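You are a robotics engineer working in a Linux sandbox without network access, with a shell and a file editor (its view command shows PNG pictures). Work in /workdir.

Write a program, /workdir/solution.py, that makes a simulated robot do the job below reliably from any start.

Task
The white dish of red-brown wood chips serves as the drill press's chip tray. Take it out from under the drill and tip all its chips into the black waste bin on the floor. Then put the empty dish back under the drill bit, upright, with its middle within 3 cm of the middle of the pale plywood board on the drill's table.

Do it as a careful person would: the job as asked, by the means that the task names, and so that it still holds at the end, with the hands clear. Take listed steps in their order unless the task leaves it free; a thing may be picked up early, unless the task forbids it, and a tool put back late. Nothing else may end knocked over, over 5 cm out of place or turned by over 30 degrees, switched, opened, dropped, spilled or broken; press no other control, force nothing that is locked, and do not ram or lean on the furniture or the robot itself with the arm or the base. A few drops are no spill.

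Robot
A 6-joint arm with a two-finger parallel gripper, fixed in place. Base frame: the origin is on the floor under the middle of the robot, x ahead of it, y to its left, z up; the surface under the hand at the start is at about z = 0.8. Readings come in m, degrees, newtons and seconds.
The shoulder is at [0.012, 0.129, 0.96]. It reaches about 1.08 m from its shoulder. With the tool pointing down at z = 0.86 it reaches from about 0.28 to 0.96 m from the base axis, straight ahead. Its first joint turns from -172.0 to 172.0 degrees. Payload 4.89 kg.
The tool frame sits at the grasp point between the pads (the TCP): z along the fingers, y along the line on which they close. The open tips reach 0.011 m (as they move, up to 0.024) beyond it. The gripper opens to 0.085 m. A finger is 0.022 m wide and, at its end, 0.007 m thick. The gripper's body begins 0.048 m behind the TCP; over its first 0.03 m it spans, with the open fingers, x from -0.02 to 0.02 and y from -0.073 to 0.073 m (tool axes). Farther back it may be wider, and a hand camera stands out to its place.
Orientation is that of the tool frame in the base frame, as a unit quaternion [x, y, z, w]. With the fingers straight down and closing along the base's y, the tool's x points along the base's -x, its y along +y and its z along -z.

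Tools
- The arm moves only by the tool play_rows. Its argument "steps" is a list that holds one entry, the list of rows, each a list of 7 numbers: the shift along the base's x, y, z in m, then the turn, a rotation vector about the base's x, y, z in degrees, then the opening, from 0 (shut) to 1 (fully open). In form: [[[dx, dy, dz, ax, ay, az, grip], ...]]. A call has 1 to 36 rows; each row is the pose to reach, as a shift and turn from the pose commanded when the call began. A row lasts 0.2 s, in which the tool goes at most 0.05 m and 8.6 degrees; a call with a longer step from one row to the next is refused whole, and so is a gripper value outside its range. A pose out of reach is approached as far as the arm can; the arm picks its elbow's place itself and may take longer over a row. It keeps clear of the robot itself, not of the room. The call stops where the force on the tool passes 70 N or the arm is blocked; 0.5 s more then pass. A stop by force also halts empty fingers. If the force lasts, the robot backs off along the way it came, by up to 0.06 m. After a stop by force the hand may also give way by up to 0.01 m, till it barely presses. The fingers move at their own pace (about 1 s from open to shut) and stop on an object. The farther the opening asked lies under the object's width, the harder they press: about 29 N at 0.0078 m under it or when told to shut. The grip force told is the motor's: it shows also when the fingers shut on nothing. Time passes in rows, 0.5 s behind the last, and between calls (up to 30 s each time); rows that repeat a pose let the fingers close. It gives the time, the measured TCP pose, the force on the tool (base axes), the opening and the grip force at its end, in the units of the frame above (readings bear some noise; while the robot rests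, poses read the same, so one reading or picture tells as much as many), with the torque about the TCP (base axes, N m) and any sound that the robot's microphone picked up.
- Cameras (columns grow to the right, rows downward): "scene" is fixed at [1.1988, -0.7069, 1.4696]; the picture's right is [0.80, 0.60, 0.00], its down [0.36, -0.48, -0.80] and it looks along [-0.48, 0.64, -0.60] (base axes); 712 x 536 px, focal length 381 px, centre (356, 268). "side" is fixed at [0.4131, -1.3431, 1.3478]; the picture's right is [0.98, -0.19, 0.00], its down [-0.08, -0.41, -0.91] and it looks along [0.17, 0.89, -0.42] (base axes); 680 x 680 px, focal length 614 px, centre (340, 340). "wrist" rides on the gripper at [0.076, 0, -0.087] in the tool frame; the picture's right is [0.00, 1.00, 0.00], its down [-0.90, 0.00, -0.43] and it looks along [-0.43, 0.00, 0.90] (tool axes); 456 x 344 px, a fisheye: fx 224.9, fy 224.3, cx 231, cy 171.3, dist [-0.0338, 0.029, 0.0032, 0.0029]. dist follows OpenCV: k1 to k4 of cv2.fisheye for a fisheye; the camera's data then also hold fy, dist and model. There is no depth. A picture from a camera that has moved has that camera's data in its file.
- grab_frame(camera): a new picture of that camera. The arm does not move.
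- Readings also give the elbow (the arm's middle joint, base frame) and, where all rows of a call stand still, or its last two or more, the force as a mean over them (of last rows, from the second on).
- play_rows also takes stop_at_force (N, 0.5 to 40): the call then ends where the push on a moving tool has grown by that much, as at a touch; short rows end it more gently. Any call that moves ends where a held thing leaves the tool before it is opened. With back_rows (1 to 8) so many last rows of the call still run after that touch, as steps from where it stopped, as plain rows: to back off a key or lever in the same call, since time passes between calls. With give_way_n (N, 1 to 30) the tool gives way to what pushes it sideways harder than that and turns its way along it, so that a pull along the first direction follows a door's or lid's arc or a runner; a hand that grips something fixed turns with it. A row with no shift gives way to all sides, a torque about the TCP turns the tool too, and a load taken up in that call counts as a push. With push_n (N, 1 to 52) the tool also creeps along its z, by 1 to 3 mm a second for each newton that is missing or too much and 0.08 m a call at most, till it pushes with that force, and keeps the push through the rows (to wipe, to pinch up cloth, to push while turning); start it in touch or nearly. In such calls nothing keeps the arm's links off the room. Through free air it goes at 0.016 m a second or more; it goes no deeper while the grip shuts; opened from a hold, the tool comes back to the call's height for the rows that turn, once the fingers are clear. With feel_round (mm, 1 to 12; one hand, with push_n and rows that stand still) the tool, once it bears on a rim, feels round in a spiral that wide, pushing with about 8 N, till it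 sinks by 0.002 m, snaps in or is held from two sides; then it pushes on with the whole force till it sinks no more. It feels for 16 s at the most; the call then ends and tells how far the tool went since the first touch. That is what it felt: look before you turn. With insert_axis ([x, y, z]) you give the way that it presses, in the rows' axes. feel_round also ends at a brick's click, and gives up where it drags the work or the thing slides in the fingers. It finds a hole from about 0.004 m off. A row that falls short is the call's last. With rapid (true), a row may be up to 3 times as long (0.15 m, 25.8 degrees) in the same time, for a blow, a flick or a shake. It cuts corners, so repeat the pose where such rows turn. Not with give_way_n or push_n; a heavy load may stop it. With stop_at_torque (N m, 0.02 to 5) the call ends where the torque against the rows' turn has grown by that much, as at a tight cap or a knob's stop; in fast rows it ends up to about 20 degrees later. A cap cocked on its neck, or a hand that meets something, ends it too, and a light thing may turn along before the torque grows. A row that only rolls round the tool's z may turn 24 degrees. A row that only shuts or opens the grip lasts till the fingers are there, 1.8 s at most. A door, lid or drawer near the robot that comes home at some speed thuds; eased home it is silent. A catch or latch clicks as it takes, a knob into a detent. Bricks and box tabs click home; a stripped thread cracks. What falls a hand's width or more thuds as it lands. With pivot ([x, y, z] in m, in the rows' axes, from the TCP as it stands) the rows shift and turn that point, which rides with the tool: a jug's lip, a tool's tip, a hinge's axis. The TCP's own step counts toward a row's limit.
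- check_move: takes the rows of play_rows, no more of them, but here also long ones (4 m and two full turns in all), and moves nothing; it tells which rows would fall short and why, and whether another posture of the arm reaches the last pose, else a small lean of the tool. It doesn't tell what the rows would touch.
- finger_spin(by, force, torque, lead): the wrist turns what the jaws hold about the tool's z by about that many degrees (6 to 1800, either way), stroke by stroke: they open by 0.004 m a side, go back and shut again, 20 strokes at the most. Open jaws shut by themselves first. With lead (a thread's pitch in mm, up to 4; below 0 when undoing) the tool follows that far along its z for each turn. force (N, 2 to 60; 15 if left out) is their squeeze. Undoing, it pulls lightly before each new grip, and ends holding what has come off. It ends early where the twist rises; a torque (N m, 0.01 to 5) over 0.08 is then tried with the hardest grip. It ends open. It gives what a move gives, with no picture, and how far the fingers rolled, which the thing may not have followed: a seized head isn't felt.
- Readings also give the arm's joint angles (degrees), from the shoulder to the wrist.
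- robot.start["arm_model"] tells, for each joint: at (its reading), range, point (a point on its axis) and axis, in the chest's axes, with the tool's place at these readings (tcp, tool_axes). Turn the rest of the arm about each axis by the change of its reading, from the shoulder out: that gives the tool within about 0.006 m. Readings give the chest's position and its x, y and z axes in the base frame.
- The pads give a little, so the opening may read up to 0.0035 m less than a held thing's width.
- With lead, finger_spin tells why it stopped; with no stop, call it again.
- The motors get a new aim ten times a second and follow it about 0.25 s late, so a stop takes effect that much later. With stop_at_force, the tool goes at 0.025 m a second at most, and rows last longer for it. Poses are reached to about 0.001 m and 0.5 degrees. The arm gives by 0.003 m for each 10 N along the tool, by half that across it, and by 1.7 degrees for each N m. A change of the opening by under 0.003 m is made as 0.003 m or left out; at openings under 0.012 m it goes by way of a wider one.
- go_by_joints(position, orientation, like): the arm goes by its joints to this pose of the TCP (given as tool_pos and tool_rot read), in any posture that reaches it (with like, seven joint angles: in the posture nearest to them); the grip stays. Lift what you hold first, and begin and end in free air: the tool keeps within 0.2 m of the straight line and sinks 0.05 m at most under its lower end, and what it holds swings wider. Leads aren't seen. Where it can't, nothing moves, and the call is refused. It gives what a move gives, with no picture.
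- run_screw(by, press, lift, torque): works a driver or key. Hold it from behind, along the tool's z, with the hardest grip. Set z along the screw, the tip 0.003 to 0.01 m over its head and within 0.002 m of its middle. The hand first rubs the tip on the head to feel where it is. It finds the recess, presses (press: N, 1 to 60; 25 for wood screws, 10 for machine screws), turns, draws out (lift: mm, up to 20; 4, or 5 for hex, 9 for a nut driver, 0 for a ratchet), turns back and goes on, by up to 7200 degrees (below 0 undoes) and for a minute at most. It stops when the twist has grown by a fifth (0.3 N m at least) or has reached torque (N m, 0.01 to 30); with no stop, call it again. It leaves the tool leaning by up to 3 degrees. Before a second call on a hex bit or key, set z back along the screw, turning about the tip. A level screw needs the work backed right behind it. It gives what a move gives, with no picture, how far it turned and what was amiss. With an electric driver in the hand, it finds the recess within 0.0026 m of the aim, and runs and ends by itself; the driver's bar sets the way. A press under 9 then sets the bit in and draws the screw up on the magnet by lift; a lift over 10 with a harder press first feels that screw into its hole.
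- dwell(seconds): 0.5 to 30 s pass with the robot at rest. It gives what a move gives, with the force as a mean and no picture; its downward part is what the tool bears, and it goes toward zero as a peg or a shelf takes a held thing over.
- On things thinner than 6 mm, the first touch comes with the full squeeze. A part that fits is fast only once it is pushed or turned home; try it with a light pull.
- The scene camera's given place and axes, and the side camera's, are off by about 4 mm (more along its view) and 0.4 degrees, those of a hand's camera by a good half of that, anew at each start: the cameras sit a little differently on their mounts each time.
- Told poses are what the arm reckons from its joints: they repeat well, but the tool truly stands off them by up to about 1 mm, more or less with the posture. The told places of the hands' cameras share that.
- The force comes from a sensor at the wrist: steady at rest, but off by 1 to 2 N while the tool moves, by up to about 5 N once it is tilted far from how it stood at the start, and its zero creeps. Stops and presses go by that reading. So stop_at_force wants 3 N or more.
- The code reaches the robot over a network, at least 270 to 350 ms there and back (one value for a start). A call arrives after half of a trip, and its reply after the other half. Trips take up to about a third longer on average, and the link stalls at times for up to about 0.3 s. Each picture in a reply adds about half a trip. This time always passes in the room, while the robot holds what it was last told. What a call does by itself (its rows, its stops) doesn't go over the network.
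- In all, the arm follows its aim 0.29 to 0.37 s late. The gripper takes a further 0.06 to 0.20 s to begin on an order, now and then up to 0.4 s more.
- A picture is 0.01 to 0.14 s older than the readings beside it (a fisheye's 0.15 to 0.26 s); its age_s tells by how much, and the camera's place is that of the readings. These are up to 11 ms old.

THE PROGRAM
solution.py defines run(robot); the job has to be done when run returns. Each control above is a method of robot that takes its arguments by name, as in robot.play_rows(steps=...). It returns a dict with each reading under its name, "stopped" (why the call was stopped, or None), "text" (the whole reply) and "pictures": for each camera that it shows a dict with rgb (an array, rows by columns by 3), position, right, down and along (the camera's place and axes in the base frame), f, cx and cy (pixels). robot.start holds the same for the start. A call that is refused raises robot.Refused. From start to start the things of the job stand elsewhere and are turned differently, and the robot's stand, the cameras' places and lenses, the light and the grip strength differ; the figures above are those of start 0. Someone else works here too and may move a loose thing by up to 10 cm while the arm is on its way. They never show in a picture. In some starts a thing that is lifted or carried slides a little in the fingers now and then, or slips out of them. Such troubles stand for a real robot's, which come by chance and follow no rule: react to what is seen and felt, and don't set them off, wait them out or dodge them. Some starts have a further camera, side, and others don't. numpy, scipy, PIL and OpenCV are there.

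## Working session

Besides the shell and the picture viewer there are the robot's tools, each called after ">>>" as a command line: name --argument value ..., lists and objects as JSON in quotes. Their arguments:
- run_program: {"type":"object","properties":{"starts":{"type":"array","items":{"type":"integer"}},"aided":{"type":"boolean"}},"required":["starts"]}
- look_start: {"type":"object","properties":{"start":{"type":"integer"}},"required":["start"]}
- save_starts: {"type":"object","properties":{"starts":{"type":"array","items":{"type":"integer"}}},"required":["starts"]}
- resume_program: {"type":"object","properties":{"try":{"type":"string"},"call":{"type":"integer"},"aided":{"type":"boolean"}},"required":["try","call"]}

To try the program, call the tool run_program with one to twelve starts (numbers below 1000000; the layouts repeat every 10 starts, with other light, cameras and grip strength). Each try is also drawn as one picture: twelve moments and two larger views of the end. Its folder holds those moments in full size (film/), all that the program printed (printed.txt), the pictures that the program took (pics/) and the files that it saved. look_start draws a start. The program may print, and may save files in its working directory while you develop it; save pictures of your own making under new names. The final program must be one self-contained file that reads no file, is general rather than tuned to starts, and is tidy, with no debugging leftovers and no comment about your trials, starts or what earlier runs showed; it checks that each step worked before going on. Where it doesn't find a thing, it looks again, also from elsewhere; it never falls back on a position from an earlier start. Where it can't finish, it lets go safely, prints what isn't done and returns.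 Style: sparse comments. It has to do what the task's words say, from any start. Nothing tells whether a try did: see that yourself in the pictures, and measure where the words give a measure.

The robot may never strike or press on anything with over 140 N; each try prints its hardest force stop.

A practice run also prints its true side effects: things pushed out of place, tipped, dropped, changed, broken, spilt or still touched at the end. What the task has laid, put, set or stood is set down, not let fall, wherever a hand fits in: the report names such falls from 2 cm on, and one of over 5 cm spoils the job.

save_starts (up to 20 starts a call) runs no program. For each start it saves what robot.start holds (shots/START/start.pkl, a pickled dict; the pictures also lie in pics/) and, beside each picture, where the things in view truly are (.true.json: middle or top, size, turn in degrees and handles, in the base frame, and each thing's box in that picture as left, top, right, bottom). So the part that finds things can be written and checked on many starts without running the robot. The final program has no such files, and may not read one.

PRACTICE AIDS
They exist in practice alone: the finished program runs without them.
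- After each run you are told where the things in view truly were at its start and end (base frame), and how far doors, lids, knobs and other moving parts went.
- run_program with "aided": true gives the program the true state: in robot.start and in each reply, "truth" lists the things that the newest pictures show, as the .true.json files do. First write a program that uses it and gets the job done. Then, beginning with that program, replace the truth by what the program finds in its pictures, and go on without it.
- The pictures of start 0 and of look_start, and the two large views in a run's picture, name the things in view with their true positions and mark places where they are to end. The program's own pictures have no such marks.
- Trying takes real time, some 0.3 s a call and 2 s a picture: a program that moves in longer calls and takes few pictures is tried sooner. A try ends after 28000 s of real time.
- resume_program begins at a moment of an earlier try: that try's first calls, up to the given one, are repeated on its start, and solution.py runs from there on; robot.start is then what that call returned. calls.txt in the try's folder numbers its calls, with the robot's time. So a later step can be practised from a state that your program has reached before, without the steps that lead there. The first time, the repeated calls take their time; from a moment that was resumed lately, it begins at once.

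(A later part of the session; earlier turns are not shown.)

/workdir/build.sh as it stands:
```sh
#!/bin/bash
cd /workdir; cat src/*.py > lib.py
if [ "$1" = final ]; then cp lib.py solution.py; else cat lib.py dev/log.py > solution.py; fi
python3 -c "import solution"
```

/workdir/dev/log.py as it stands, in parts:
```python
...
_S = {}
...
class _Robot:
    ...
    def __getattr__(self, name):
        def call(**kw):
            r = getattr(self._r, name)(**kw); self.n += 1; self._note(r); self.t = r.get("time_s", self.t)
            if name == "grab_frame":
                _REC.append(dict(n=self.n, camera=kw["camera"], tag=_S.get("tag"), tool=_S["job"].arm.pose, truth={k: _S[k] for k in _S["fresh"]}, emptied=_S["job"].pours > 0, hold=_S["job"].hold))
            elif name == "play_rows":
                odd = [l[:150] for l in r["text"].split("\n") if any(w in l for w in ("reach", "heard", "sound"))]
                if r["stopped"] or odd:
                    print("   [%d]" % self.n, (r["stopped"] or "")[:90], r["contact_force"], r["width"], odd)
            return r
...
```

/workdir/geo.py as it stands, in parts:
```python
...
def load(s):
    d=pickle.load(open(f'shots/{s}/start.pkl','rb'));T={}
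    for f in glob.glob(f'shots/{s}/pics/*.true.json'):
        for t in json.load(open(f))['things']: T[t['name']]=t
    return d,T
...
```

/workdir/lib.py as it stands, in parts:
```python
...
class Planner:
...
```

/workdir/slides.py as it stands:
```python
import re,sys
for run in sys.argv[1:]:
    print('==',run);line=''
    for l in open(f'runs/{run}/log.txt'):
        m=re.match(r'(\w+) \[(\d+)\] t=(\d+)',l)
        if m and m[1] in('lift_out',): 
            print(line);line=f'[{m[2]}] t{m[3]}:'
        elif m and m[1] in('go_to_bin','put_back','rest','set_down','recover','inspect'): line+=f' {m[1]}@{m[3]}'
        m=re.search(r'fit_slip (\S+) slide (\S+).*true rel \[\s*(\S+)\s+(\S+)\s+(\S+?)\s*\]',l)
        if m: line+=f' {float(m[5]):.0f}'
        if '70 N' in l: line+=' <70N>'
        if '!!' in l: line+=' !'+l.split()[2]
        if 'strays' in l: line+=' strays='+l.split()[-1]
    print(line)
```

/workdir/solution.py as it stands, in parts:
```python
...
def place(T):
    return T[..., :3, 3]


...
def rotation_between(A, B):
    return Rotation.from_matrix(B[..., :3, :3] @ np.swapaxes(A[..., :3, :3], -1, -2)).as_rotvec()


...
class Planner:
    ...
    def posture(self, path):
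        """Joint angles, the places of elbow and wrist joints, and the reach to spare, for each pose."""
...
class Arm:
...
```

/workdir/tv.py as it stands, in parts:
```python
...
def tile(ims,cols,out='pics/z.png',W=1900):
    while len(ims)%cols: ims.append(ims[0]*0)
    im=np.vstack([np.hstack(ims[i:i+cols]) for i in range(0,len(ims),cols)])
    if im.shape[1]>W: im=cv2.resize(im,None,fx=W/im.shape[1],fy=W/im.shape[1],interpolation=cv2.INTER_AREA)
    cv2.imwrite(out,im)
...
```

>>> run_program --starts '[20]' --aided true

```text
start 20: the program ran to its end; ended at 238 s after 106 calls; force stops 0; side effects: none; picture: runs/024_start20/film.png
truly, at the start (base frame, m): oil dish middle [0.564, 0.591, 0.999], turned -45.0 degrees; waste bin middle [0.758, -0.217, 0.175], turned -62.0 degrees; plywood backer board top [0.619, 0.478, 0.982], turned -45.0 degrees
truly, at the end (base frame, m): oil dish middle [0.634, 0.493, 0.999], turned -113.0 degrees; waste bin middle [0.758, -0.217, 0.175], turned -62.0 degrees; plywood backer board top [0.626, 0.482, 0.982], turned -46.0 degrees; drill chuck middle [0.636, 0.495, 1.181], turned to 0.0 degrees (shut 0.0, open 360.0); drill press switch middle [0.572, 0.441, 1.332], turned to -25.0 degrees (shut -25.0, open 25.0); quill lock lever middle [0.575, 0.541, 1.28], turned to 70.0 degrees (shut 0.0, open 70.0); drill quill middle [0.636, 0.495, 1.289], slid to 0.0 (shut 0.0, open 0.06); plywood board middle [0.627, 0.481, 0.978], turned -46.0 degrees; grip mat middle [0.638, 0.475, 0.972], its own corners [[0.399, 0.529, 0.972], [0.68, 0.242, 0.972], [0.837, 0.379, 0.972], [0.612, 0.737, 0.972]], 100% lying open; drill press table middle [0.637, 0.487, 0.954], slid to 0.0 (shut 0.0,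 open 0.04); feed handle middle [0.747, 0.456, 1.327], turned to 0.0 degrees (shut 0.0, open 170.0)
truly, parts that move: drill press switch turns from -25 (shut) to 25 (open) degrees: -25 at the start, -25 to -25 on the way, -25 at the end; quill lock lever turns from 0 (shut) to 70 (open) degrees: 70 at the start, 70 to 70 on the way, 70 at the end; drill chuck turns from 0 (shut) to 360 (open) degrees: 0 at the start, 0 to 0 on the way, 0 at the end; drill quill slides from 0 (shut) to 60 (open) mm: 0 at the start, 0 to 0 on the way, 0 at the end; feed handle turns from 0 (shut) to 170 (open) degrees: 0 at the start, 0 to 0 on the way, 0 at the end; drill press table slides from 0 (shut) to 40 (open) mm: 0 at the start, 0 to 0 on the way, 0 at the end; table crank turns from 0 (shut) to 1800 (open) degrees: 0 at the start, 0 to 0 on the way, 0 at the end; support roller turns from 0 (shut) to 360 (open) degrees: -0 at the start, -0 to -0 on the way, -0 at the end
   [104] strays_seen 0
END t=237 calls 106
```

```bash
cd /workdir && grep -v "fit_slip\|spot_bin" runs/$(ls runs | tail -1)/log.txt | cut -c1-110 | sed -n 8,70p
```

```text
find_bin [5] t=11 [0.462 0.358 1.15 ]
   [7] spot_chips 0.74 [0.5668 0.5962 0.9812] err [2.8 5.2]
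   [7] fit_standing 0.91 [0.5645 0.5927 0.9812] err [0.5 1.7]
take [7] t=11 [0.462 0.358 1.15 ]
   [9] spot_chips 0.83 [0.5645 0.5927 0.9812] err [0.5 1.7]
   [9] fit_standing 0.83 [0.5648 0.594  0.9812] err [0.8 3. ]
   [11] spot_chips 0.86 [0.5648 0.589  0.9812] err [ 0.8 -2. ]
   [11] fit_standing 0.61 [0.566  0.594  0.9812] err [2. 3.]
close_on [11] t=19 [0.517 0.548 1.052]
FAILED
   [17] spot_chips 0.88 [0.566  0.594  0.9812] err [-1.  1.]
   [17] fit_standing 0.58 [0.5685 0.5955 0.9812] err [1.5 2.5]
   [19] spot_chips 0.87 [0.5735 0.5855 0.9812] err [ 6.5 -7.5]
   [19] fit_standing 0.56 [0.569  0.5952 0.9812] err [2.  2.2]
close_on [19] t=34 [0.509 0.568 1.052]
FAILED
   [25] spot_chips 0.88 [0.569  0.5952 0.9812] err [0.  0.2]
   [25] fit_standing 0.57 [0.5713 0.597  0.9812] err [2.3 2. ]
   [27] spot_chips 0.90 [0.5713 0.597  0.9812] err [2.3 2. ]
   [27] fit_standing 0.57 [0.5708 0.5977 0.9812] err [1.8 2.7]
close_on [27] t=50 [0.524 0.551 1.052]
   [30] stopped in row 15: the force on the tool changed by as much as was asked; the commanded po [-0.8, -0.8
lift_out [33] t=61 [0.536 0.564 1.01 ]
empty [38] t=70 [0.419 0.447 1.06 ]
go_to_bin [38] t=70 [0.419 0.447 1.06 ]
   pour [0.34 0.  ] [250.  40.] way 0.86
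   !! empty Regrip 
rest [51] t=108 [ 0.727 -0.091  0.681]
set_down [55] t=117 [0.496 0.194 0.844]
   [56] stopped in row 16: the force on the tool changed by as much as was asked; the commanded po [0.9, 1.0, 
take [58] t=126 [0.494 0.216 0.873]
BLIND
find_dish [60] t=130 [0.542 0.199 0.87 ]
BLIND
   [64] fit_standing 0.95 [0.5008 0.1504 0.7992] err [1.8 1.4]
   [66] fit_standing 0.86 [0.5011 0.1499 0.7992] err [2.1 0.9]
   [68] fit_standing 0.63 [0.5018 0.1489 0.7992] err [ 2.8 -0.1]
close_on [68] t=145 [0.437 0.163 0.871]
lift_out [73] t=156 [0.456 0.158 0.827]
empty [76] t=160 [0.455 0.158 0.877]
go_to_bin [76] t=160 [0.455 0.158 0.877]
   pour [0.26  0.025] [260.   0.] way 0.55
   [89] chips_seen 0.0000
put_back [89] t=203 [ 0.75  -0.103  0.601]
   [97] fit_board 1.00 [ 0.6298  0.4859  0.9812 -0.8187] err [ 3.8  3.9 -0.8]
   [97] fit_board 1.00 [ 0.6298  0.4859  0.9812 -0.819 ] err [ 3.8  3.9 -0.8]
set_down [100] t=227 [0.599 0.455 1.014]
   [101] stopped in row 9: the force on the tool changed by as much as was asked; the commanded pos [-0.5, -1.
inspect [103] t=234 [0.584 0.441 1.057]
   [104] fit_standing 0.53 [0.6347 0.4945 0.9812] err [0.7 1.5]
   [104] strays_seen 0
   [104] chips_seen 0.0000
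   [106] fit_board 0.93 [ 0.6275  0.4844  0.9812 -0.8155] err [ 1.5  2.4 -0.8]
   [106] fit_board 0.93 [ 0.6274  0.4843  0.9812 -0.8146] err [ 1.4  2.3 -0.8]
   [106] fit_standing 0.66 [0.6332 0.4937 0.9812] err [-0.8  0.7]
END t=237 calls 106
```

```bash
cd /workdir && ls runs | tail -4 && ./build.sh final && cmp lib.py solution.py && grep -n "print\|truth\|open(" solution.py; wc -l solution.py
```

```text
022_start16
023_start22
023_start26
024_start20
1019:            print("Not done: a few chips still cling to the dish.")
1022:        print(f"Not done: {chips}the dish isn't back on the middle of the board: {trouble}.")
1027:            print("The dish couldn't be stood down safely.")
1027 solution.py
```

>>> run_program --starts '[100,101,102,103,104,105,106,107,108,109]'

```text
start 100: the program ran to its end; ended at 195 s after 77 calls; force stops 0; side effects: none; picture: runs/025_start100/film.png
truly, at the start (base frame, m): oil dish middle [0.564, 0.591, 0.999], turned -45.0 degrees; waste bin middle [0.758, -0.218, 0.175], turned -62.0 degrees; plywood backer board top [0.619, 0.478, 0.982], turned -45.0 degrees; drill press switch middle [0.572, 0.441, 1.332], turned to -25.0 degrees (shut -25.0, open 25.0); quill lock lever middle [0.575, 0.54, 1.28], turned to 70.0 degrees (shut 0.0, open 70.0); drill quill middle [0.636, 0.495, 1.289], slid to 0.0 (shut 0.0, open 0.06); drill chuck middle [0.636, 0.495, 1.181], turned to 0.0 degrees (shut 0.0, open 360.0)
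truly, at the end (base frame, m): oil dish middle [0.625, 0.482, 0.999], turned 1.0 degrees; waste bin middle [0.758, -0.218, 0.175], turned -62.0 degrees; plywood backer board top [0.621, 0.48, 0.982], turned -45.0 degrees; drill chuck middle [0.636, 0.495, 1.181], turned to 0.0 degrees (shut 0.0, open 360.0); drill press switch middle [0.572, 0.441, 1.332], turned to -25.0 degrees (shut -25.0, open 25.0); quill lock lever middle [0.575, 0.54, 1.28], turned to 70.0 degrees (shut 0.0, open 70.0); drill quill middle [0.636, 0.495, 1.289], slid to 0.0 (shut 0.0, open 0.06); plywood board middle [0.622, 0.479, 0.978], turned -45.0 degrees; grip mat middle [0.637, 0.474, 0.972], its own corners [[0.398, 0.525, 0.972], [0.681, 0.242, 0.972], [0.837, 0.38, 0.972], [0.609, 0.736, 0.972]], 100% lying open; drill press table middle [0.637, 0.487, 0.954], slid to 0.0 (shut 0.0, open 0.04); feed handle middle [0.747, 0.455, 1.327], turned to 0.0 degrees (shut 0.0, open 170.0)
truly, parts that move: drill press switch turns from -25 (shut) to 25 (open) degrees: -25 at the start, -25 to -25 on the way, -25 at the end; quill lock lever turns from 0 (shut) to 70 (open) degrees: 70 at the start, 70 to 70 on the way, 70 at the end; drill quill slides from 0 (shut) to 60 (open) mm: 0 at the start, 0 to 0 on the way, 0 at the end; drill chuck turns from 0 (shut) to 360 (open) degrees: 0 at the start, 0 to 0 on the way, 0 at the end; feed handle turns from 0 (shut) to 170 (open) degrees: 0 at the start, 0 to 0 on the way, 0 at the end; drill press table slides from 0 (shut) to 40 (open) mm: 0 at the start, 0 to 0 on the way, 0 at the end; table crank turns from 0 (shut) to 1800 (open) degrees: 0 at the start, 0 to 0 on the way, 0 at the end; support roller turns from 0 (shut) to 360 (open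) degrees: -0 at the start, -0 to -0 on the way, -0 at the end

start 101: the program ran to its end; ended at 218 s after 95 calls; force stops 0; side effects: none; picture: runs/025_start101/film.png
truly, at the start (base frame, m): oil dish middle [0.021, 0.698, 0.999], turned 0.0 degrees; waste bin middle [0.836, 0.269, 0.175], turned -111.0 degrees; plywood backer board top [0.05, 0.726, 0.982], turned 0.0 degrees; drill press switch middle [0.043, 0.667, 1.332], turned to -25.0 degrees (shut -25.0, open 25.0); quill lock lever middle [-0.026, 0.739, 1.28], turned to 70.0 degrees (shut 0.0, open 70.0); drill quill middle [0.05, 0.75, 1.289], slid to 0.0 (shut 0.0, open 0.06); drill chuck middle [0.05, 0.75, 1.181], turned to 0.0 degrees (shut 0.0, open 360.0); feed handle middle [0.156, 0.8, 1.327], turned to 0.0 degrees (shut 0.0, open 170.0); plywood board middle [0.051, 0.726, 0.978], turned 0.0 degrees; grip mat middle [0.065, 0.735, 0.972], its own corners [[-0.14, 0.602, 0.972], [0.261, 0.602, 0.972], [0.273, 0.81, 0.972], [-0.14, 0.9, 0.972]], 100% lying open
truly, at the end (base frame, m): oil dish middle [0.2, 0.409, 0.817], turned -55.0 degrees; waste bin middle [0.836, 0.269, 0.175], turned -111.0 degrees; plywood backer board top [0.05, 0.726, 0.982], turned 0.0 degrees; drill press switch middle [0.043, 0.667, 1.332], turned to -25.0 degrees (shut -25.0, open 25.0); quill lock lever middle [-0.026, 0.739, 1.28], turned to 70.0 degrees (shut 0.0, open 70.0); drill chuck middle [0.05, 0.75, 1.181], turned to 0.0 degrees (shut 0.0, open 360.0); drill quill middle [0.05, 0.75, 1.289], slid to 0.0 (shut 0.0, open 0.06); plywood board middle [0.052, 0.726, 0.978], turned 0.0 degrees; feed handle middle [0.156, 0.8, 1.327], turned to 0.0 degrees (shut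 0.0, open 170.0); grip mat middle [0.065, 0.735, 0.972], its own corners [[-0.14, 0.602, 0.972], [0.261, 0.602, 0.972], [0.273, 0.81, 0.972], [-0.14, 0.9, 0.972]], 100% lying open; drill press table middle [0.056, 0.745, 0.954], slid to 0.0 (shut 0.0, open 0.04)
truly, parts that move: drill press switch turns from -25 (shut) to 25 (open) degrees: -25 at the start, -25 to -25 on the way, -25 at the end; quill lock lever turns from 0 (shut) to 70 (open) degrees: 70 at the start, 70 to 70 on the way, 70 at the end; drill quill slides from 0 (shut) to 60 (open) mm: 0 at the start, 0 to 0 on the way, 0 at the end; drill chuck turns from 0 (shut) to 360 (open) degrees: 0 at the start, 0 to 0 on the way, 0 at the end; feed handle turns from 0 (shut) to 170 (open) degrees: 0 at the start, 0 to 0 on the way, 0 at the end; drill press table slides from 0 (shut) to 40 (open) mm: 0 at the start, 0 to 0 on the way, 0 at the end; table crank turns from 0 (shut) to 1800 (open) degrees: 0 at the start, 0 to 0 on the way, 0 at the end; support roller turns from 0 (shut) to 360 (open) degrees: -0 at the start, -0 to -0 on the way, -0 at the end
Not done: chips are left in the dish, and the dish isn't back on the middle of the board: the arm was stopped on its way.

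start 102: the program ran to its end; ended at 207 s after 85 calls; force stops 0; side effects: none; picture: runs/025_start102/film.png
truly, at the start (base frame, m): oil dish middle [0.768, 0.447, 0.999], turned 52.0 degrees; waste bin middle [0.81, -0.182, 0.175], turned -146.0 degrees; plywood backer board top [0.726, 0.513, 0.982], turned -45.0 degrees
truly, at the end (base frame, m): oil dish middle [0.733, 0.518, 0.999], turned 98.0 degrees; waste bin middle [0.81, -0.182, 0.175], turned -146.0 degrees; plywood backer board top [0.726, 0.513, 0.982], turned -45.0 degrees; drill chuck middle [0.742, 0.53, 1.181], turned to 0.0 degrees (shut 0.0, open 360.0); drill press switch middle [0.679, 0.476, 1.332], turned to -25.0 degrees (shut -25.0, open 25.0); quill lock lever middle [0.681, 0.576, 1.28], turned to 70.0 degrees (shut 0.0, open 70.0); drill quill middle [0.742, 0.53, 1.289], slid to 0.0 (shut 0.0, open 0.06); plywood board middle [0.726, 0.512, 0.978], turned -45.0 degrees; grip mat middle [0.743, 0.509, 0.972], its own corners [[0.503, 0.56, 0.972], [0.787, 0.277, 0.972], [0.943, 0.415, 0.972], [0.714, 0.771, 0.972]], 100% lying open; drill press table middle [0.743, 0.522, 0.954], slid to 0.0 (shut 0.0, open 0.04); feed handle middle [0.853, 0.491, 1.327], turned to 0.0 degrees (shut 0.0, open 170.0)
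truly, parts that move: drill press switch turns from -25 (shut) to 25 (open) degrees: -25 at the start, -25 to -25 on the way, -25 at the end; quill lock lever turns from 0 (shut) to 70 (open) degrees: 70 at the start, 70 to 70 on the way, 70 at the end; drill chuck turns from 0 (shut) to 360 (open) degrees: 0 at the start, 0 to 0 on the way, 0 at the end; drill quill slides from 0 (shut) to 60 (open) mm: 0 at the start, 0 to 0 on the way, 0 at the end; feed handle turns from 0 (shut) to 170 (open) degrees: 0 at the start, 0 to 0 on the way, 0 at the end; drill press table slides from 0 (shut) to 40 (open) mm: 0 at the start, 0 to 0 on the way, 0 at the end; support roller turns from 0 (shut) to 360 (open) degrees: -0 at the start, -0 to -0 on the way, -0 at the end; table crank turns from 0 (shut) to 1800 (open) degrees: 0 at the start, 0 to 0 on the way, 0 at the end

start 103: the program ran to its end; ended at 255 s after 107 calls; force stops 0; side effects: none; picture: runs/025_start103/film.png
truly, at the start (base frame, m): oil dish middle [0.68, 0.572, 0.999], turned -102.0 degrees; waste bin middle [0.734, -0.341, 0.175], turned -66.0 degrees; plywood backer board top [0.725, 0.514, 0.982], turned -45.0 degrees; drill press switch middle [0.678, 0.477, 1.332], turned to -25.0 degrees (shut -25.0, open 25.0)
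truly, at the end (base frame, m): oil dish middle [0.73, 0.515, 0.999], turned -56.0 degrees; waste bin middle [0.734, -0.341, 0.175], turned -66.0 degrees; plywood backer board top [0.724, 0.512, 0.982], turned -45.0 degrees; drill chuck middle [0.742, 0.531, 1.181], turned to 0.0 degrees (shut 0.0, open 360.0); drill press switch middle [0.678, 0.477, 1.332], turned to -25.0 degrees (shut -25.0, open 25.0); quill lock lever middle [0.681, 0.576, 1.28], turned to 70.0 degrees (shut 0.0, open 70.0); drill quill middle [0.742, 0.531, 1.289], slid to 0.0 (shut 0.0, open 0.06); plywood board middle [0.725, 0.511, 0.978], turned -45.0 degrees; grip mat middle [0.742, 0.509, 0.972], its own corners [[0.503, 0.56, 0.972], [0.787, 0.277, 0.972], [0.943, 0.415, 0.972], [0.714, 0.771, 0.972]], 100% lying open; drill press table middle [0.743, 0.522, 0.954], slid to 0.0 (shut 0.0, open 0.04); feed handle middle [0.853, 0.491, 1.327], turned to 0.0 degrees (shut 0.0, open 170.0)
truly, parts that move: drill press switch turns from -25 (shut) to 25 (open) degrees: -25 at the start, -25 to -25 on the way, -25 at the end; quill lock lever turns from 0 (shut) to 70 (open) degrees: 70 at the start, 70 to 70 on the way, 70 at the end; drill quill slides from 0 (shut) to 60 (open) mm: 0 at the start, 0 to 0 on the way, 0 at the end; drill chuck turns from 0 (shut) to 360 (open) degrees: 0 at the start, 0 to 0 on the way, 0 at the end; feed handle turns from 0 (shut) to 170 (open) degrees: 0 at the start, 0 to 0 on the way, 0 at the end; drill press table slides from 0 (shut) to 40 (open) mm: 0 at the start, 0 to 0 on the way, 0 at the end; table crank turns from 0 (shut) to 1800 (open) degrees: 0 at the start, 0 to 0 on the way, 0 at the end; support roller turns from 0 (shut) to 360 (open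) degrees: -0 at the start, -0 to -0 on the way, -0 at the end

start 104: the program ran to its end; ended at 325 s after 138 calls; force stops 0; side effects: none; picture: runs/025_start104/film.png
truly, at the start (base frame, m): oil dish middle [0.615, 0.442, 0.999], turned 133.0 degrees; waste bin middle [0.621, -0.387, 0.175], turned 123.0 degrees; plywood backer board top [0.62, 0.478, 0.982], turned -45.0 degrees; drill press switch middle [0.572, 0.441, 1.332], turned to -25.0 degrees (shut -25.0, open 25.0)
truly, at the end (base frame, m): oil dish middle [0.624, 0.477, 0.999], turned -146.0 degrees; waste bin middle [0.621, -0.387, 0.175], turned 123.0 degrees; plywood backer board top [0.62, 0.477, 0.982], turned -45.0 degrees; drill chuck middle [0.636, 0.495, 1.181], turned to 0.0 degrees (shut 0.0, open 360.0); drill press switch middle [0.572, 0.441, 1.332], turned to -25.0 degrees (shut -25.0, open 25.0); quill lock lever middle [0.575, 0.54, 1.28], turned to 70.0 degrees (shut 0.0, open 70.0); drill quill middle [0.636, 0.495, 1.289], slid to 0.0 (shut 0.0, open 0.06); plywood board middle [0.621, 0.476, 0.978], turned -45.0 degrees; grip mat middle [0.637, 0.473, 0.972], its own corners [[0.397, 0.525, 0.972], [0.681, 0.241, 0.972], [0.837, 0.38, 0.972], [0.608, 0.735, 0.972]], 100% lying open; drill press table middle [0.637, 0.487, 0.954], slid to 0.0 (shut 0.0, open 0.04); feed handle middle [0.747, 0.455, 1.327], turned to 0.0 degrees (shut 0.0, open 170.0)
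truly, parts that move: drill press switch turns from -25 (shut) to 25 (open) degrees: -25 at the start, -25 to -25 on the way, -25 at the end; quill lock lever turns from 0 (shut) to 70 (open) degrees: 70 at the start, 70 to 70 on the way, 70 at the end; drill quill slides from 0 (shut) to 60 (open) mm: 0 at the start, 0 to 0 on the way, 0 at the end; drill chuck turns from 0 (shut) to 360 (open) degrees: 0 at the start, 0 to 0 on the way, 0 at the end; feed handle turns from 0 (shut) to 170 (open) degrees: 0 at the start, 0 to 0 on the way, 0 at the end; drill press table slides from 0 (shut) to 40 (open) mm: 0 at the start, 0 to 0 on the way, 0 at the end; support roller turns from 0 (shut) to 360 (open) degrees: -0 at the start, -0 to -0 on the way, -0 at the end; table crank turns from 0 (shut) to 1800 (open) degrees: 0 at the start, 0 to 0.1 on the way, 0.1 at the end

start 105: the program ran to its end; ended at 281 s after 115 calls; force stops 0; side effects: none; picture: runs/025_start105/film.png
truly, at the start (base frame, m): oil dish middle [0.644, 0.639, 0.999], turned 64.0 degrees; waste bin middle [0.762, -0.106, 0.175], turned -102.0 degrees; plywood backer board top [0.69, 0.549, 0.982], turned -45.0 degrees; drill press switch middle [0.643, 0.512, 1.332], turned to -25.0 degrees (shut -25.0, open 25.0)
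truly, at the end (base frame, m): oil dish middle [0.692, 0.55, 0.999], turned 155.0 degrees; waste bin middle [0.762, -0.106, 0.175], turned -102.0 degrees; plywood backer board top [0.69, 0.549, 0.982], turned -45.0 degrees; drill chuck middle [0.707, 0.566, 1.181], turned to 0.0 degrees (shut 0.0, open 360.0); drill press switch middle [0.643, 0.512, 1.332], turned to -25.0 degrees (shut -25.0, open 25.0); quill lock lever middle [0.645, 0.611, 1.28], turned to 70.0 degrees (shut 0.0, open 70.0); drill quill middle [0.707, 0.566, 1.289], slid to 0.0 (shut 0.0, open 0.06); plywood board middle [0.691, 0.548, 0.978], turned -45.0 degrees; grip mat middle [0.707, 0.544, 0.972], its own corners [[0.468, 0.596, 0.972], [0.751, 0.312, 0.972], [0.907, 0.451, 0.972], [0.678, 0.806, 0.972]], 100% lying open; drill press table middle [0.708, 0.558, 0.954], slid to 0.0 (shut 0.0, open 0.04); feed handle middle [0.817, 0.526, 1.327], turned to 0.0 degrees (shut 0.0, open 170.0)
truly, parts that move: drill press switch turns from -25 (shut) to 25 (open) degrees: -25 at the start, -25 to -25 on the way, -25 at the end; drill chuck turns from 0 (shut) to 360 (open) degrees: 0 at the start, 0 to 0 on the way, 0 at the end; quill lock lever turns from 0 (shut) to 70 (open) degrees: 70 at the start, 70 to 70 on the way, 70 at the end; drill quill slides from 0 (shut) to 60 (open) mm: 0 at the start, 0 to 0 on the way, 0 at the end; drill press table slides from 0 (shut) to 40 (open) mm: 0 at the start, 0 to 0 on the way, 0 at the end; feed handle turns from 0 (shut) to 170 (open) degrees: 0 at the start, 0 to 0 on the way, 0 at the end; table crank turns from 0 (shut) to 1800 (open) degrees: 0 at the start, 0 to 0 on the way, 0 at the end; support roller turns from 0 (shut) to 360 (open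) degrees: -0 at the start, -0 to -0 on the way, -0 at the end

start 106: the program ran to its end; ended at 361 s after 144 calls; force stops 0; side effects: none; picture: runs/025_start106/film.png
truly, at the start (base frame, m): oil dish middle [0.702, 0.475, 0.999], turned -84.0 degrees; waste bin middle [0.61, -0.323, 0.175], turned -5.0 degrees; plywood backer board top [0.655, 0.514, 0.982], turned -45.0 degrees
truly, at the end (base frame, m): oil dish middle [0.658, 0.515, 0.999], turned 56.0 degrees; waste bin middle [0.61, -0.323, 0.175], turned -5.0 degrees; plywood backer board top [0.655, 0.514, 0.982], turned -45.0 degrees; drill chuck middle [0.672, 0.531, 1.181], turned to 0.0 degrees (shut 0.0, open 360.0); drill press switch middle [0.608, 0.477, 1.332], turned to -25.0 degrees (shut -25.0, open 25.0); quill lock lever middle [0.61, 0.576, 1.28], turned to 70.0 degrees (shut 0.0, open 70.0); drill quill middle [0.672, 0.531, 1.289], slid to 0.0 (shut 0.0, open 0.06); plywood board middle [0.656, 0.513, 0.978], turned -45.0 degrees; grip mat middle [0.672, 0.509, 0.972], its own corners [[0.433, 0.56, 0.972], [0.716, 0.277, 0.972], [0.872, 0.415, 0.972], [0.643, 0.771, 0.972]], 100% lying open; drill press table middle [0.672, 0.522, 0.954], slid to 0.0 (shut 0.0, open 0.04); feed handle middle [0.782, 0.491, 1.327], turned to 0.0 degrees (shut 0.0, open 170.0)
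truly, parts that move: drill press switch turns from -25 (shut) to 25 (open) degrees: -25 at the start, -25 to -25 on the way, -25 at the end; drill quill slides from 0 (shut) to 60 (open) mm: 0 at the start, 0 to 0 on the way, 0 at the end; quill lock lever turns from 0 (shut) to 70 (open) degrees: 70 at the start, 70 to 70 on the way, 70 at the end; drill chuck turns from 0 (shut) to 360 (open) degrees: 0 at the start, 0 to 0 on the way, 0 at the end; feed handle turns from 0 (shut) to 170 (open) degrees: 0 at the start, 0 to 0 on the way, 0 at the end; drill press table slides from 0 (shut) to 40 (open) mm: 0 at the start, 0 to 0 on the way, 0 at the end; support roller turns from 0 (shut) to 360 (open) degrees: -0 at the start, -0 to -0 on the way, -0 at the end; table crank turns from 0 (shut) to 1800 (open) degrees: 0 at the start, 0 to 0 on the way, 0 at the end

start 107: the program ran to its end; ended at 206 s after 87 calls; force stops 0; side effects: none; picture: runs/025_start107/film.png
truly, at the start (base frame, m): oil dish middle [0.654, 0.568, 0.999], turned -135.0 degrees; waste bin middle [0.665, -0.124, 0.175], turned 160.0 degrees; plywood backer board top [0.69, 0.478, 0.982], turned -45.0 degrees
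truly, at the end (base frame, m): oil dish middle [0.693, 0.477, 0.999], turned -101.0 degrees; waste bin middle [0.665, -0.124, 0.175], turned 160.0 degrees; plywood backer board top [0.69, 0.478, 0.982], turned -45.0 degrees; drill chuck middle [0.707, 0.495, 1.181], turned to 0.0 degrees (shut 0.0, open 360.0); drill press switch middle [0.643, 0.441, 1.332], turned to -25.0 degrees (shut -25.0, open 25.0); quill lock lever middle [0.646, 0.54, 1.28], turned to 70.0 degrees (shut 0.0, open 70.0); drill quill middle [0.707, 0.495, 1.289], slid to 0.0 (shut 0.0, open 0.06); plywood board middle [0.691, 0.477, 0.978], turned -45.0 degrees; grip mat middle [0.707, 0.473, 0.972], its own corners [[0.468, 0.525, 0.972], [0.752, 0.241, 0.972], [0.908, 0.38, 0.972], [0.679, 0.735, 0.972]], 100% lying open; drill press table middle [0.708, 0.487, 0.954], slid to 0.0 (shut 0.0, open 0.04); feed handle middle [0.817, 0.455, 1.327], turned to 0.0 degrees (shut 0.0, open 170.0)
truly, parts that move: drill press switch turns from -25 (shut) to 25 (open) degrees: -25 at the start, -25 to -25 on the way, -25 at the end; drill chuck turns from 0 (shut) to 360 (open) degrees: 0 at the start, 0 to 0 on the way, 0 at the end; drill quill slides from 0 (shut) to 60 (open) mm: 0 at the start, 0 to 0 on the way, 0 at the end; drill press table slides from 0 (shut) to 40 (open) mm: 0 at the start, 0 to 0 on the way, 0 at the end; feed handle turns from 0 (shut) to 170 (open) degrees: 0 at the start, 0 to 0 on the way, 0 at the end; quill lock lever turns from 0 (shut) to 70 (open) degrees: 70 at the start, 70 to 70 on the way, 70 at the end; table crank turns from 0 (shut) to 1800 (open) degrees: 0 at the start, 0 to 0 on the way, 0 at the end; support roller turns from 0 (shut) to 360 (open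) degrees: -0 at the start, -0 to -0 on the way, -0 at the end

start 108: the program ran to its end; ended at 257 s after 105 calls; force stops 0; side effects: none; picture: runs/025_start108/film.png
truly, at the start (base frame, m): oil dish middle [0.473, 0.692, 0.999], turned -81.0 degrees; waste bin middle [0.834, -0.124, 0.175], turned -118.0 degrees; plywood backer board top [0.478, 0.69, 0.982], turned -45.0 degrees; drill press switch middle [0.431, 0.653, 1.332], turned to -25.0 degrees (shut -25.0, open 25.0)
truly, at the end (base frame, m): oil dish middle [0.48, 0.693, 0.999], turned -39.0 degrees; waste bin middle [0.834, -0.124, 0.175], turned -118.0 degrees; plywood backer board top [0.478, 0.69, 0.982], turned -45.0 degrees; drill chuck middle [0.495, 0.707, 1.181], turned to 0.0 degrees (shut 0.0, open 360.0); drill press switch middle [0.431, 0.653, 1.332], turned to -25.0 degrees (shut -25.0, open 25.0); quill lock lever middle [0.433, 0.753, 1.28], turned to 70.0 degrees (shut 0.0, open 70.0); drill quill middle [0.495, 0.707, 1.289], slid to 0.0 (shut 0.0, open 0.06); plywood board middle [0.479, 0.689, 0.978], turned -45.0 degrees; grip mat middle [0.495, 0.686, 0.972], its own corners [[0.256, 0.737, 0.972], [0.539, 0.454, 0.972], [0.695, 0.592, 0.972], [0.466, 0.948, 0.972]], 100% lying open; drill press table middle [0.495, 0.699, 0.954], slid to 0.0 (shut 0.0, open 0.04); feed handle middle [0.605, 0.668, 1.327], turned to 0.0 degrees (shut 0.0, open 170.0)
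truly, parts that move: drill press switch turns from -25 (shut) to 25 (open) degrees: -25 at the start, -25 to -25 on the way, -25 at the end; drill chuck turns from 0 (shut) to 360 (open) degrees: 0 at the start, 0 to 0 on the way, 0 at the end; quill lock lever turns from 0 (shut) to 70 (open) degrees: 70 at the start, 70 to 70 on the way, 70 at the end; drill quill slides from 0 (shut) to 60 (open) mm: 0 at the start, 0 to 0 on the way, 0 at the end; drill press table slides from 0 (shut) to 40 (open) mm: 0 at the start, 0 to 0 on the way, 0 at the end; feed handle turns from 0 (shut) to 170 (open) degrees: 0 at the start, 0 to 0 on the way, 0 at the end; table crank turns from 0 (shut) to 1800 (open) degrees: 0 at the start, 0 to 0 on the way, 0 at the end; support roller turns from 0 (shut) to 360 (open) degrees: -0 at the start, -0 to -0 on the way, -0 at the end

start 109: the program ran to its end; ended at 290 s after 119 calls; force stops 0; side effects: none; picture: runs/025_start109/film.png
truly, at the start (base frame, m): oil dish middle [0.745, 0.487, 0.999], turned -30.0 degrees; waste bin middle [0.869, -0.471, 0.175], turned -89.0 degrees; plywood backer board top [0.761, 0.478, 0.982], turned -45.0 degrees
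truly, at the end (base frame, m): oil dish middle [0.765, 0.482, 0.999], turned 58.0 degrees; waste bin middle [0.869, -0.471, 0.175], turned -89.0 degrees; plywood backer board top [0.761, 0.478, 0.982], turned -45.0 degrees; drill chuck middle [0.778, 0.495, 1.181], turned to 0.0 degrees (shut 0.0, open 360.0); drill press switch middle [0.714, 0.441, 1.332], turned to -25.0 degrees (shut -25.0, open 25.0); quill lock lever middle [0.716, 0.541, 1.28], turned to 70.0 degrees (shut 0.0, open 70.0); drill quill middle [0.778, 0.495, 1.289], slid to 0.0 (shut 0.0, open 0.06); plywood board middle [0.762, 0.477, 0.978], turned -45.0 degrees; grip mat middle [0.778, 0.474, 0.972], its own corners [[0.539, 0.525, 0.972], [0.822, 0.242, 0.972], [0.978, 0.38, 0.972], [0.749, 0.736, 0.972]], 100% lying open; drill press table middle [0.778, 0.487, 0.954], slid to 0.0 (shut 0.0, open 0.04); feed handle middle [0.888, 0.456, 1.327], turned to 0.0 degrees (shut 0.0, open 170.0)
truly, parts that move: drill press switch turns from -25 (shut) to 25 (open) degrees: -25 at the start, -25 to -25 on the way, -25 at the end; drill chuck turns from 0 (shut) to 360 (open) degrees: 0 at the start, 0 to 0 on the way, 0 at the end; drill quill slides from 0 (shut) to 60 (open) mm: 0 at the start, 0 to 0 on the way, 0 at the end; quill lock lever turns from 0 (shut) to 70 (open) degrees: 70 at the start, 70 to 70 on the way, 70 at the end; feed handle turns from 0 (shut) to 170 (open) degrees: 0 at the start, 0 to 0 on the way, 0 at the end; drill press table slides from 0 (shut) to 40 (open) mm: 0 at the start, 0 to 0 on the way, 0 at the end; table crank turns from 0 (shut) to 1800 (open) degrees: 0 at the start, 0 to 0 on the way, 0 at the end; support roller turns from 0 (shut) to 360 (open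) degrees: -0 at the start, -0 to -0 on the way, -0 at the end
```

```bash
cd /workdir; cp solution.py solution_v1.py; cat > ends.py <<'EOF'
from tv import *
import sys
ims=[]
for run in sorted(sum((glob.glob(f'runs/{a}') for a in sys.argv[1:]),[])):
    fs=sorted(glob.glob(f'{run}/pics/*wrist.png'))
    a=cv2.resize(cv2.imread(fs[-2])[95:255,110:290],None,fx=2.1,fy=2.1,interpolation=cv2.INTER_CUBIC)
    cv2.putText(a,run.split('start')[1],(5,22),0,.8,(0,0,255),2);ims.append(a)
tile(ims,5)
EOF
python3 ends.py '025_*'; sed -i 's/if r\["stopped"\] or odd:/if r["stopped"] or odd or "short" in r["text"]:/' dev/log.py; cat >> dev/log.py <<'EOF'
_step = Arm.step
def _st(self, rows, **o):
    ok = _step(self, rows, **o)
    if not ok and not o:
        print("   MISSED", (place(self.pose) - place(rows[-1])).round(3), np.degrees(rotation_between(self.pose, rows[-1])).round(1), self.last["text"][:900].replace("\n", " | "))
        print("   planned q", np.degrees(_S["job"].plan.posture(rows)[0][[0, -1]]).round())
    return ok
Arm.step = _st
EOF
./build.sh
```

```text
(no output)
```

View /workdir/pics/z.png

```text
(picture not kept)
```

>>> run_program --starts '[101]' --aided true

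```text
start 101: the program ran to its end; ended at 343 s after 161 calls; force stops 0; side effects: none; picture: runs/026_start101/film.png
truly, at the start (base frame, m): oil dish middle [0.021, 0.698, 0.999], turned 0.0 degrees; waste bin middle [0.836, 0.269, 0.175], turned -111.0 degrees; plywood backer board top [0.05, 0.726, 0.982], turned 0.0 degrees; drill press switch middle [0.043, 0.667, 1.332], turned to -25.0 degrees (shut -25.0, open 25.0); quill lock lever middle [-0.026, 0.739, 1.28], turned to 70.0 degrees (shut 0.0, open 70.0); drill quill middle [0.05, 0.75, 1.289], slid to 0.0 (shut 0.0, open 0.06); drill chuck middle [0.05, 0.75, 1.181], turned to 0.0 degrees (shut 0.0, open 360.0); feed handle middle [0.156, 0.8, 1.327], turned to 0.0 degrees (shut 0.0, open 170.0); plywood board middle [0.051, 0.726, 0.978], turned 0.0 degrees; grip mat middle [0.065, 0.735, 0.972], its own corners [[-0.14, 0.602, 0.972], [0.261, 0.602, 0.972], [0.273, 0.81, 0.972], [-0.14, 0.9, 0.972]], 100% lying open
truly, at the end (base frame, m): oil dish middle [0.204, 0.408, 0.817], turned -52.0 degrees; waste bin middle [0.836, 0.269, 0.175], turned -111.0 degrees; plywood backer board top [0.05, 0.726, 0.982], turned 0.0 degrees; drill press switch middle [0.043, 0.667, 1.332], turned to -25.0 degrees (shut -25.0, open 25.0); quill lock lever middle [-0.026, 0.739, 1.28], turned to 70.0 degrees (shut 0.0, open 70.0); drill chuck middle [0.05, 0.75, 1.181], turned to 0.0 degrees (shut 0.0, open 360.0); drill quill middle [0.05, 0.75, 1.289], slid to 0.0 (shut 0.0, open 0.06); plywood board middle [0.052, 0.726, 0.978], turned 0.0 degrees; feed handle middle [0.156, 0.8, 1.327], turned to 0.0 degrees (shut 0.0, open 170.0); grip mat middle [0.065, 0.735, 0.972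], its own corners [[-0.14, 0.602, 0.972], [0.261, 0.602, 0.972], [0.273, 0.81, 0.972], [-0.14, 0.9, 0.972]], 100% lying open; drill press table middle [0.056, 0.745, 0.954], slid to 0.0 (shut 0.0, open 0.04)
truly, parts that move: drill press switch turns from -25 (shut) to 25 (open) degrees: -25 at the start, -25 to -25 on the way, -25 at the end; quill lock lever turns from 0 (shut) to 70 (open) degrees: 70 at the start, 70 to 70 on the way, 70 at the end; drill quill slides from 0 (shut) to 60 (open) mm: 0 at the start, 0 to 0 on the way, 0 at the end; drill chuck turns from 0 (shut) to 360 (open) degrees: 0 at the start, 0 to 0 on the way, 0 at the end; feed handle turns from 0 (shut) to 170 (open) degrees: 0 at the start, 0 to 0 on the way, 0 at the end; drill press table slides from 0 (shut) to 40 (open) mm: 0 at the start, 0 to 0 on the way, 0 at the end; table crank turns from 0 (shut) to 1800 (open) degrees: 0 at the start, 0 to 0 on the way, 0 at the end; support roller turns from 0 (shut) to 360 (open) degrees: -0 at the start, -0 to -0 on the way, -0 at the end
Not done: chips are left in the dish, and the dish isn't back on the middle of the board: the arm was stopped on its way.
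END t=343 calls 161
```

```bash
cd /workdir; python3 slides.py 026_start101; grep -n " pour " runs/026_start101/log.txt; grep -B14 -A4 "MISSED" runs/026_start101/log.txt | cut -c1-1000; tail -32 runs/025_start101/calls.txt | tr '\n' ';'
```

```text
== 026_start101
 29
[17] t32: 29 29 go_to_bin@39 29 33 37 37 37 !Regrip rest@58 37 47 set_down@67 30
[48] t90: 30 go_to_bin@94 29 34 34 !Regrip rest@106 34 33 set_down@115 30
[73] t139: 31 go_to_bin@143 31 32 31 34 40 !Regrip rest@162 39 47 set_down@173 30
[102] t196: 31 go_to_bin@200 34 34 34 34 34 42 !Regrip rest@247 42 43 set_down@257 30
[138] t284: 31 go_to_bin@288 32 32 32 33 !Trouble rest@315 36 36 44 set_down@330
24:   pour [0.22 0.  ] [170.  80.] way 1.04
30:   pour [0.22 0.  ] [160. -40.] way 0.40
48:   pour [0.22 0.  ] [160. -40.] way 0.82
69:   pour [0.22 0.  ] [170.  80.] way 0.67
73:   pour [0.22 0.  ] [150. -40.] way 0.32
76:   pour [0.22 0.  ] [170.  80.] way 0.15
96:   pour [0.22 0.  ] [170.  80.] way 0.75
101:   pour [0.22 0.  ] [150. -40.] way 0.30
104:   pour [0.22 0.  ] [170.  80.] way 0.11
123:   pour [0.26 0.  ] [150. -40.] way 0.80
   [138] fit_slip 0.38 slide 3.3 [ 1.8 -0.2] est rel [ -0.1 -36.8  30.9] w 0.006 true rel [  1.3 -36.4  30.2] tilt 0 foot 0.8 at [0.23 0.44 0.83]
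lift_out [138] t=284 [0.233 0.445 0.829]
   [141] fit_slip 0.37 slide 3.5 [2. 0.] est rel [  0.  -36.9  30.9] w 0.006 true rel [  0.8 -36.8  30.7] tilt 1 foot 0.849 at [0.23 0.44 0.88]
empty [141] t=288 [0.233 0.445 0.879]
go_to_bin [141] t=288 [0.233 0.445 0.879]
   pour [0.26 0.  ] [150. -40.] way 0.80
   [143] fit_slip 0.35 slide 5.4 [2.2 0.9] est rel [  0.3 -36.9  32.7] w 0.0057 true rel [  1.2 -35.8  32.1] tilt 2 foot 0.846 at [0.39 0.32 0.88]
   [145] fit_slip 0.33 slide 5.1 [2.  2.1] est rel [  0.6 -36.9  32.5] w 0.0057 true rel [  1.3 -35.9  32.1] tilt 2 foot 0.76 at [0.55 0.3  0.79]
   [145] spot_bin 0.43 [0.83   0.2675 0.    ] err [-6.  -1.5]
   [147] fit_slip 0.34 slide 4.2 [2.  2.6] est rel [  0.8 -36.9  31.6] w 0.0057 true rel [  0.2 -36.8  31.9] tilt 2 foot 0.664 at [0.72 0.26 0.7 ]
   [147] spot_bin 0.54 [0.835  0.2675 0.    ] err [-1.  -1.5]
   [149] fit_slip 0.29 slide 1.9 [0. 0.] est rel [  0.  -36.3  30.6] w 0.0057 true rel [  1.1 -36.6  32.8] tilt 2 foot 0.574 at [0.88 0.17 0.61]
   [149] spot_bin 0.36 [0.8362 0.2725 0.    ] err [0.2 3.5]
   [151] stopped in row 29: the arm was blocked (upper arm on something outside); the commanded pos [0.4, 0.8, -3.7] 0.0051 []
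   MISSED [ 0.002 -0.001  0.003] [-0.4 -1.8  0.8] time_s: 315.4 | tool_pos: [0.79, 0.2757, 0.6854] | tool_rot: [0.455, 0.37, 0.511, 0.628] | contact_force: [0.4, 0.8, -3.7] | wrist_torque: [0.04, -0.22, -0.14] | width: 0.0051 | grasp_force: 30.0 | joint angles: [19.6, 105.4, 0.0, 42.2, 258.7, 119.6, 79.2] | elbow: [0.4439, 0.1439, 0.8472] | joints allow a turn about the tool's z of: [90.0, -250.0] | the upper arm leant on something, up to 33 N | chest position: [-0.0, 0.0, 0.96] | chest axes: [[1.0, 0.0, 0.0], [0.0, 1.0, 0.0], [0.0, 0.0, 1.0]] | stops so far: 1 | stopped in row 29: the arm was blocked (upper arm on something outside); the commanded pose is now the measured one
   planned q [[ 15.  69.  68. 168. 118. 129.]
 [ 19. 107.  40. 260. 118.  79.]]
   !! empty Trouble the arm was stopped on its way
Not done: chips are left in the dish, and the dish isn't back on the middle of the board: the arm was stopped on its way.
64 138.9 s play_rows;65 141.2 s play_rows;66 144.6 s play_rows;67 144.9 s grab_frame;68 148.6 s play_rows;69 150.1 s play_rows;70 154.0 s play_rows;71 155.6 s play_rows;72 155.9 s grab_frame;73 157.8 s play_rows;74 159.8 s play_rows;75 160.1 s grab_frame;76 164.0 s play_rows;77 164.3 s grab_frame;78 167.9 s play_rows;79 168.3 s grab_frame;80 171.8 s play_rows;81 172.2 s grab_frame;82 175.6 s play_rows;83 176.0 s grab_frame;84 180.8 s play_rows;85 187.4 s play_rows;86 191.9 s play_rows;87 192.2 s grab_frame;88 196.8 s play_rows;89 197.2 s grab_frame;90 201.9 s play_rows;91 202.2 s grab_frame;92 207.4 s play_rows;93 208.9 s play_rows;94 212.1 s play_rows;95 217.4 s play_rows;
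```

```bash
cd /workdir && ls runs/026_start101 runs/026_start101/film runs/026_start101/pics | head -40; python3 - <<'EOF'
from tv import *
d,T=load(1);p=Planner(d);print(p.side,p.upper,p.fore,p.origin,list(d['pictures']))
print([ (s,list(load(s)[0]['pictures'])) for s in (11,)])
EOF
grep -il "leant" runs/*/log.txt runs/*/printed.txt 2>/dev/null
```

```text
runs/026_start101:
calls.txt
film
film.png
log.txt
pics
printed.txt
rec.pkl
solution.py

runs/026_start101/film:
00_0s.png
01_15s.png
02_35s.png
03_67s.png
04_88s.png
05_110s.png
06_138s.png
07_167s.png
08_198s.png
09_252s.png
10_300s.png
11_343s.png

runs/026_start101/pics:
000_scene.json
000_scene.png
000_side.json
000_side.png
000_wrist.json
000_wrist.png
005_wrist.json
005_wrist.png
008_wrist.json
008_wrist.png
009_scene.json
009_scene.png
010_side.json
010_side.png
012_wrist.json
[0.     0.138  0.138  0.007  0.007  0.134  0.1341] 0.42500171614737 0.392003417191294 [0.06   0.0001 0.96  ] ['scene', 'wrist', 'side']
[(11, ['scene', 'wrist', 'side'])]
runs/026_start101/log.txt
```

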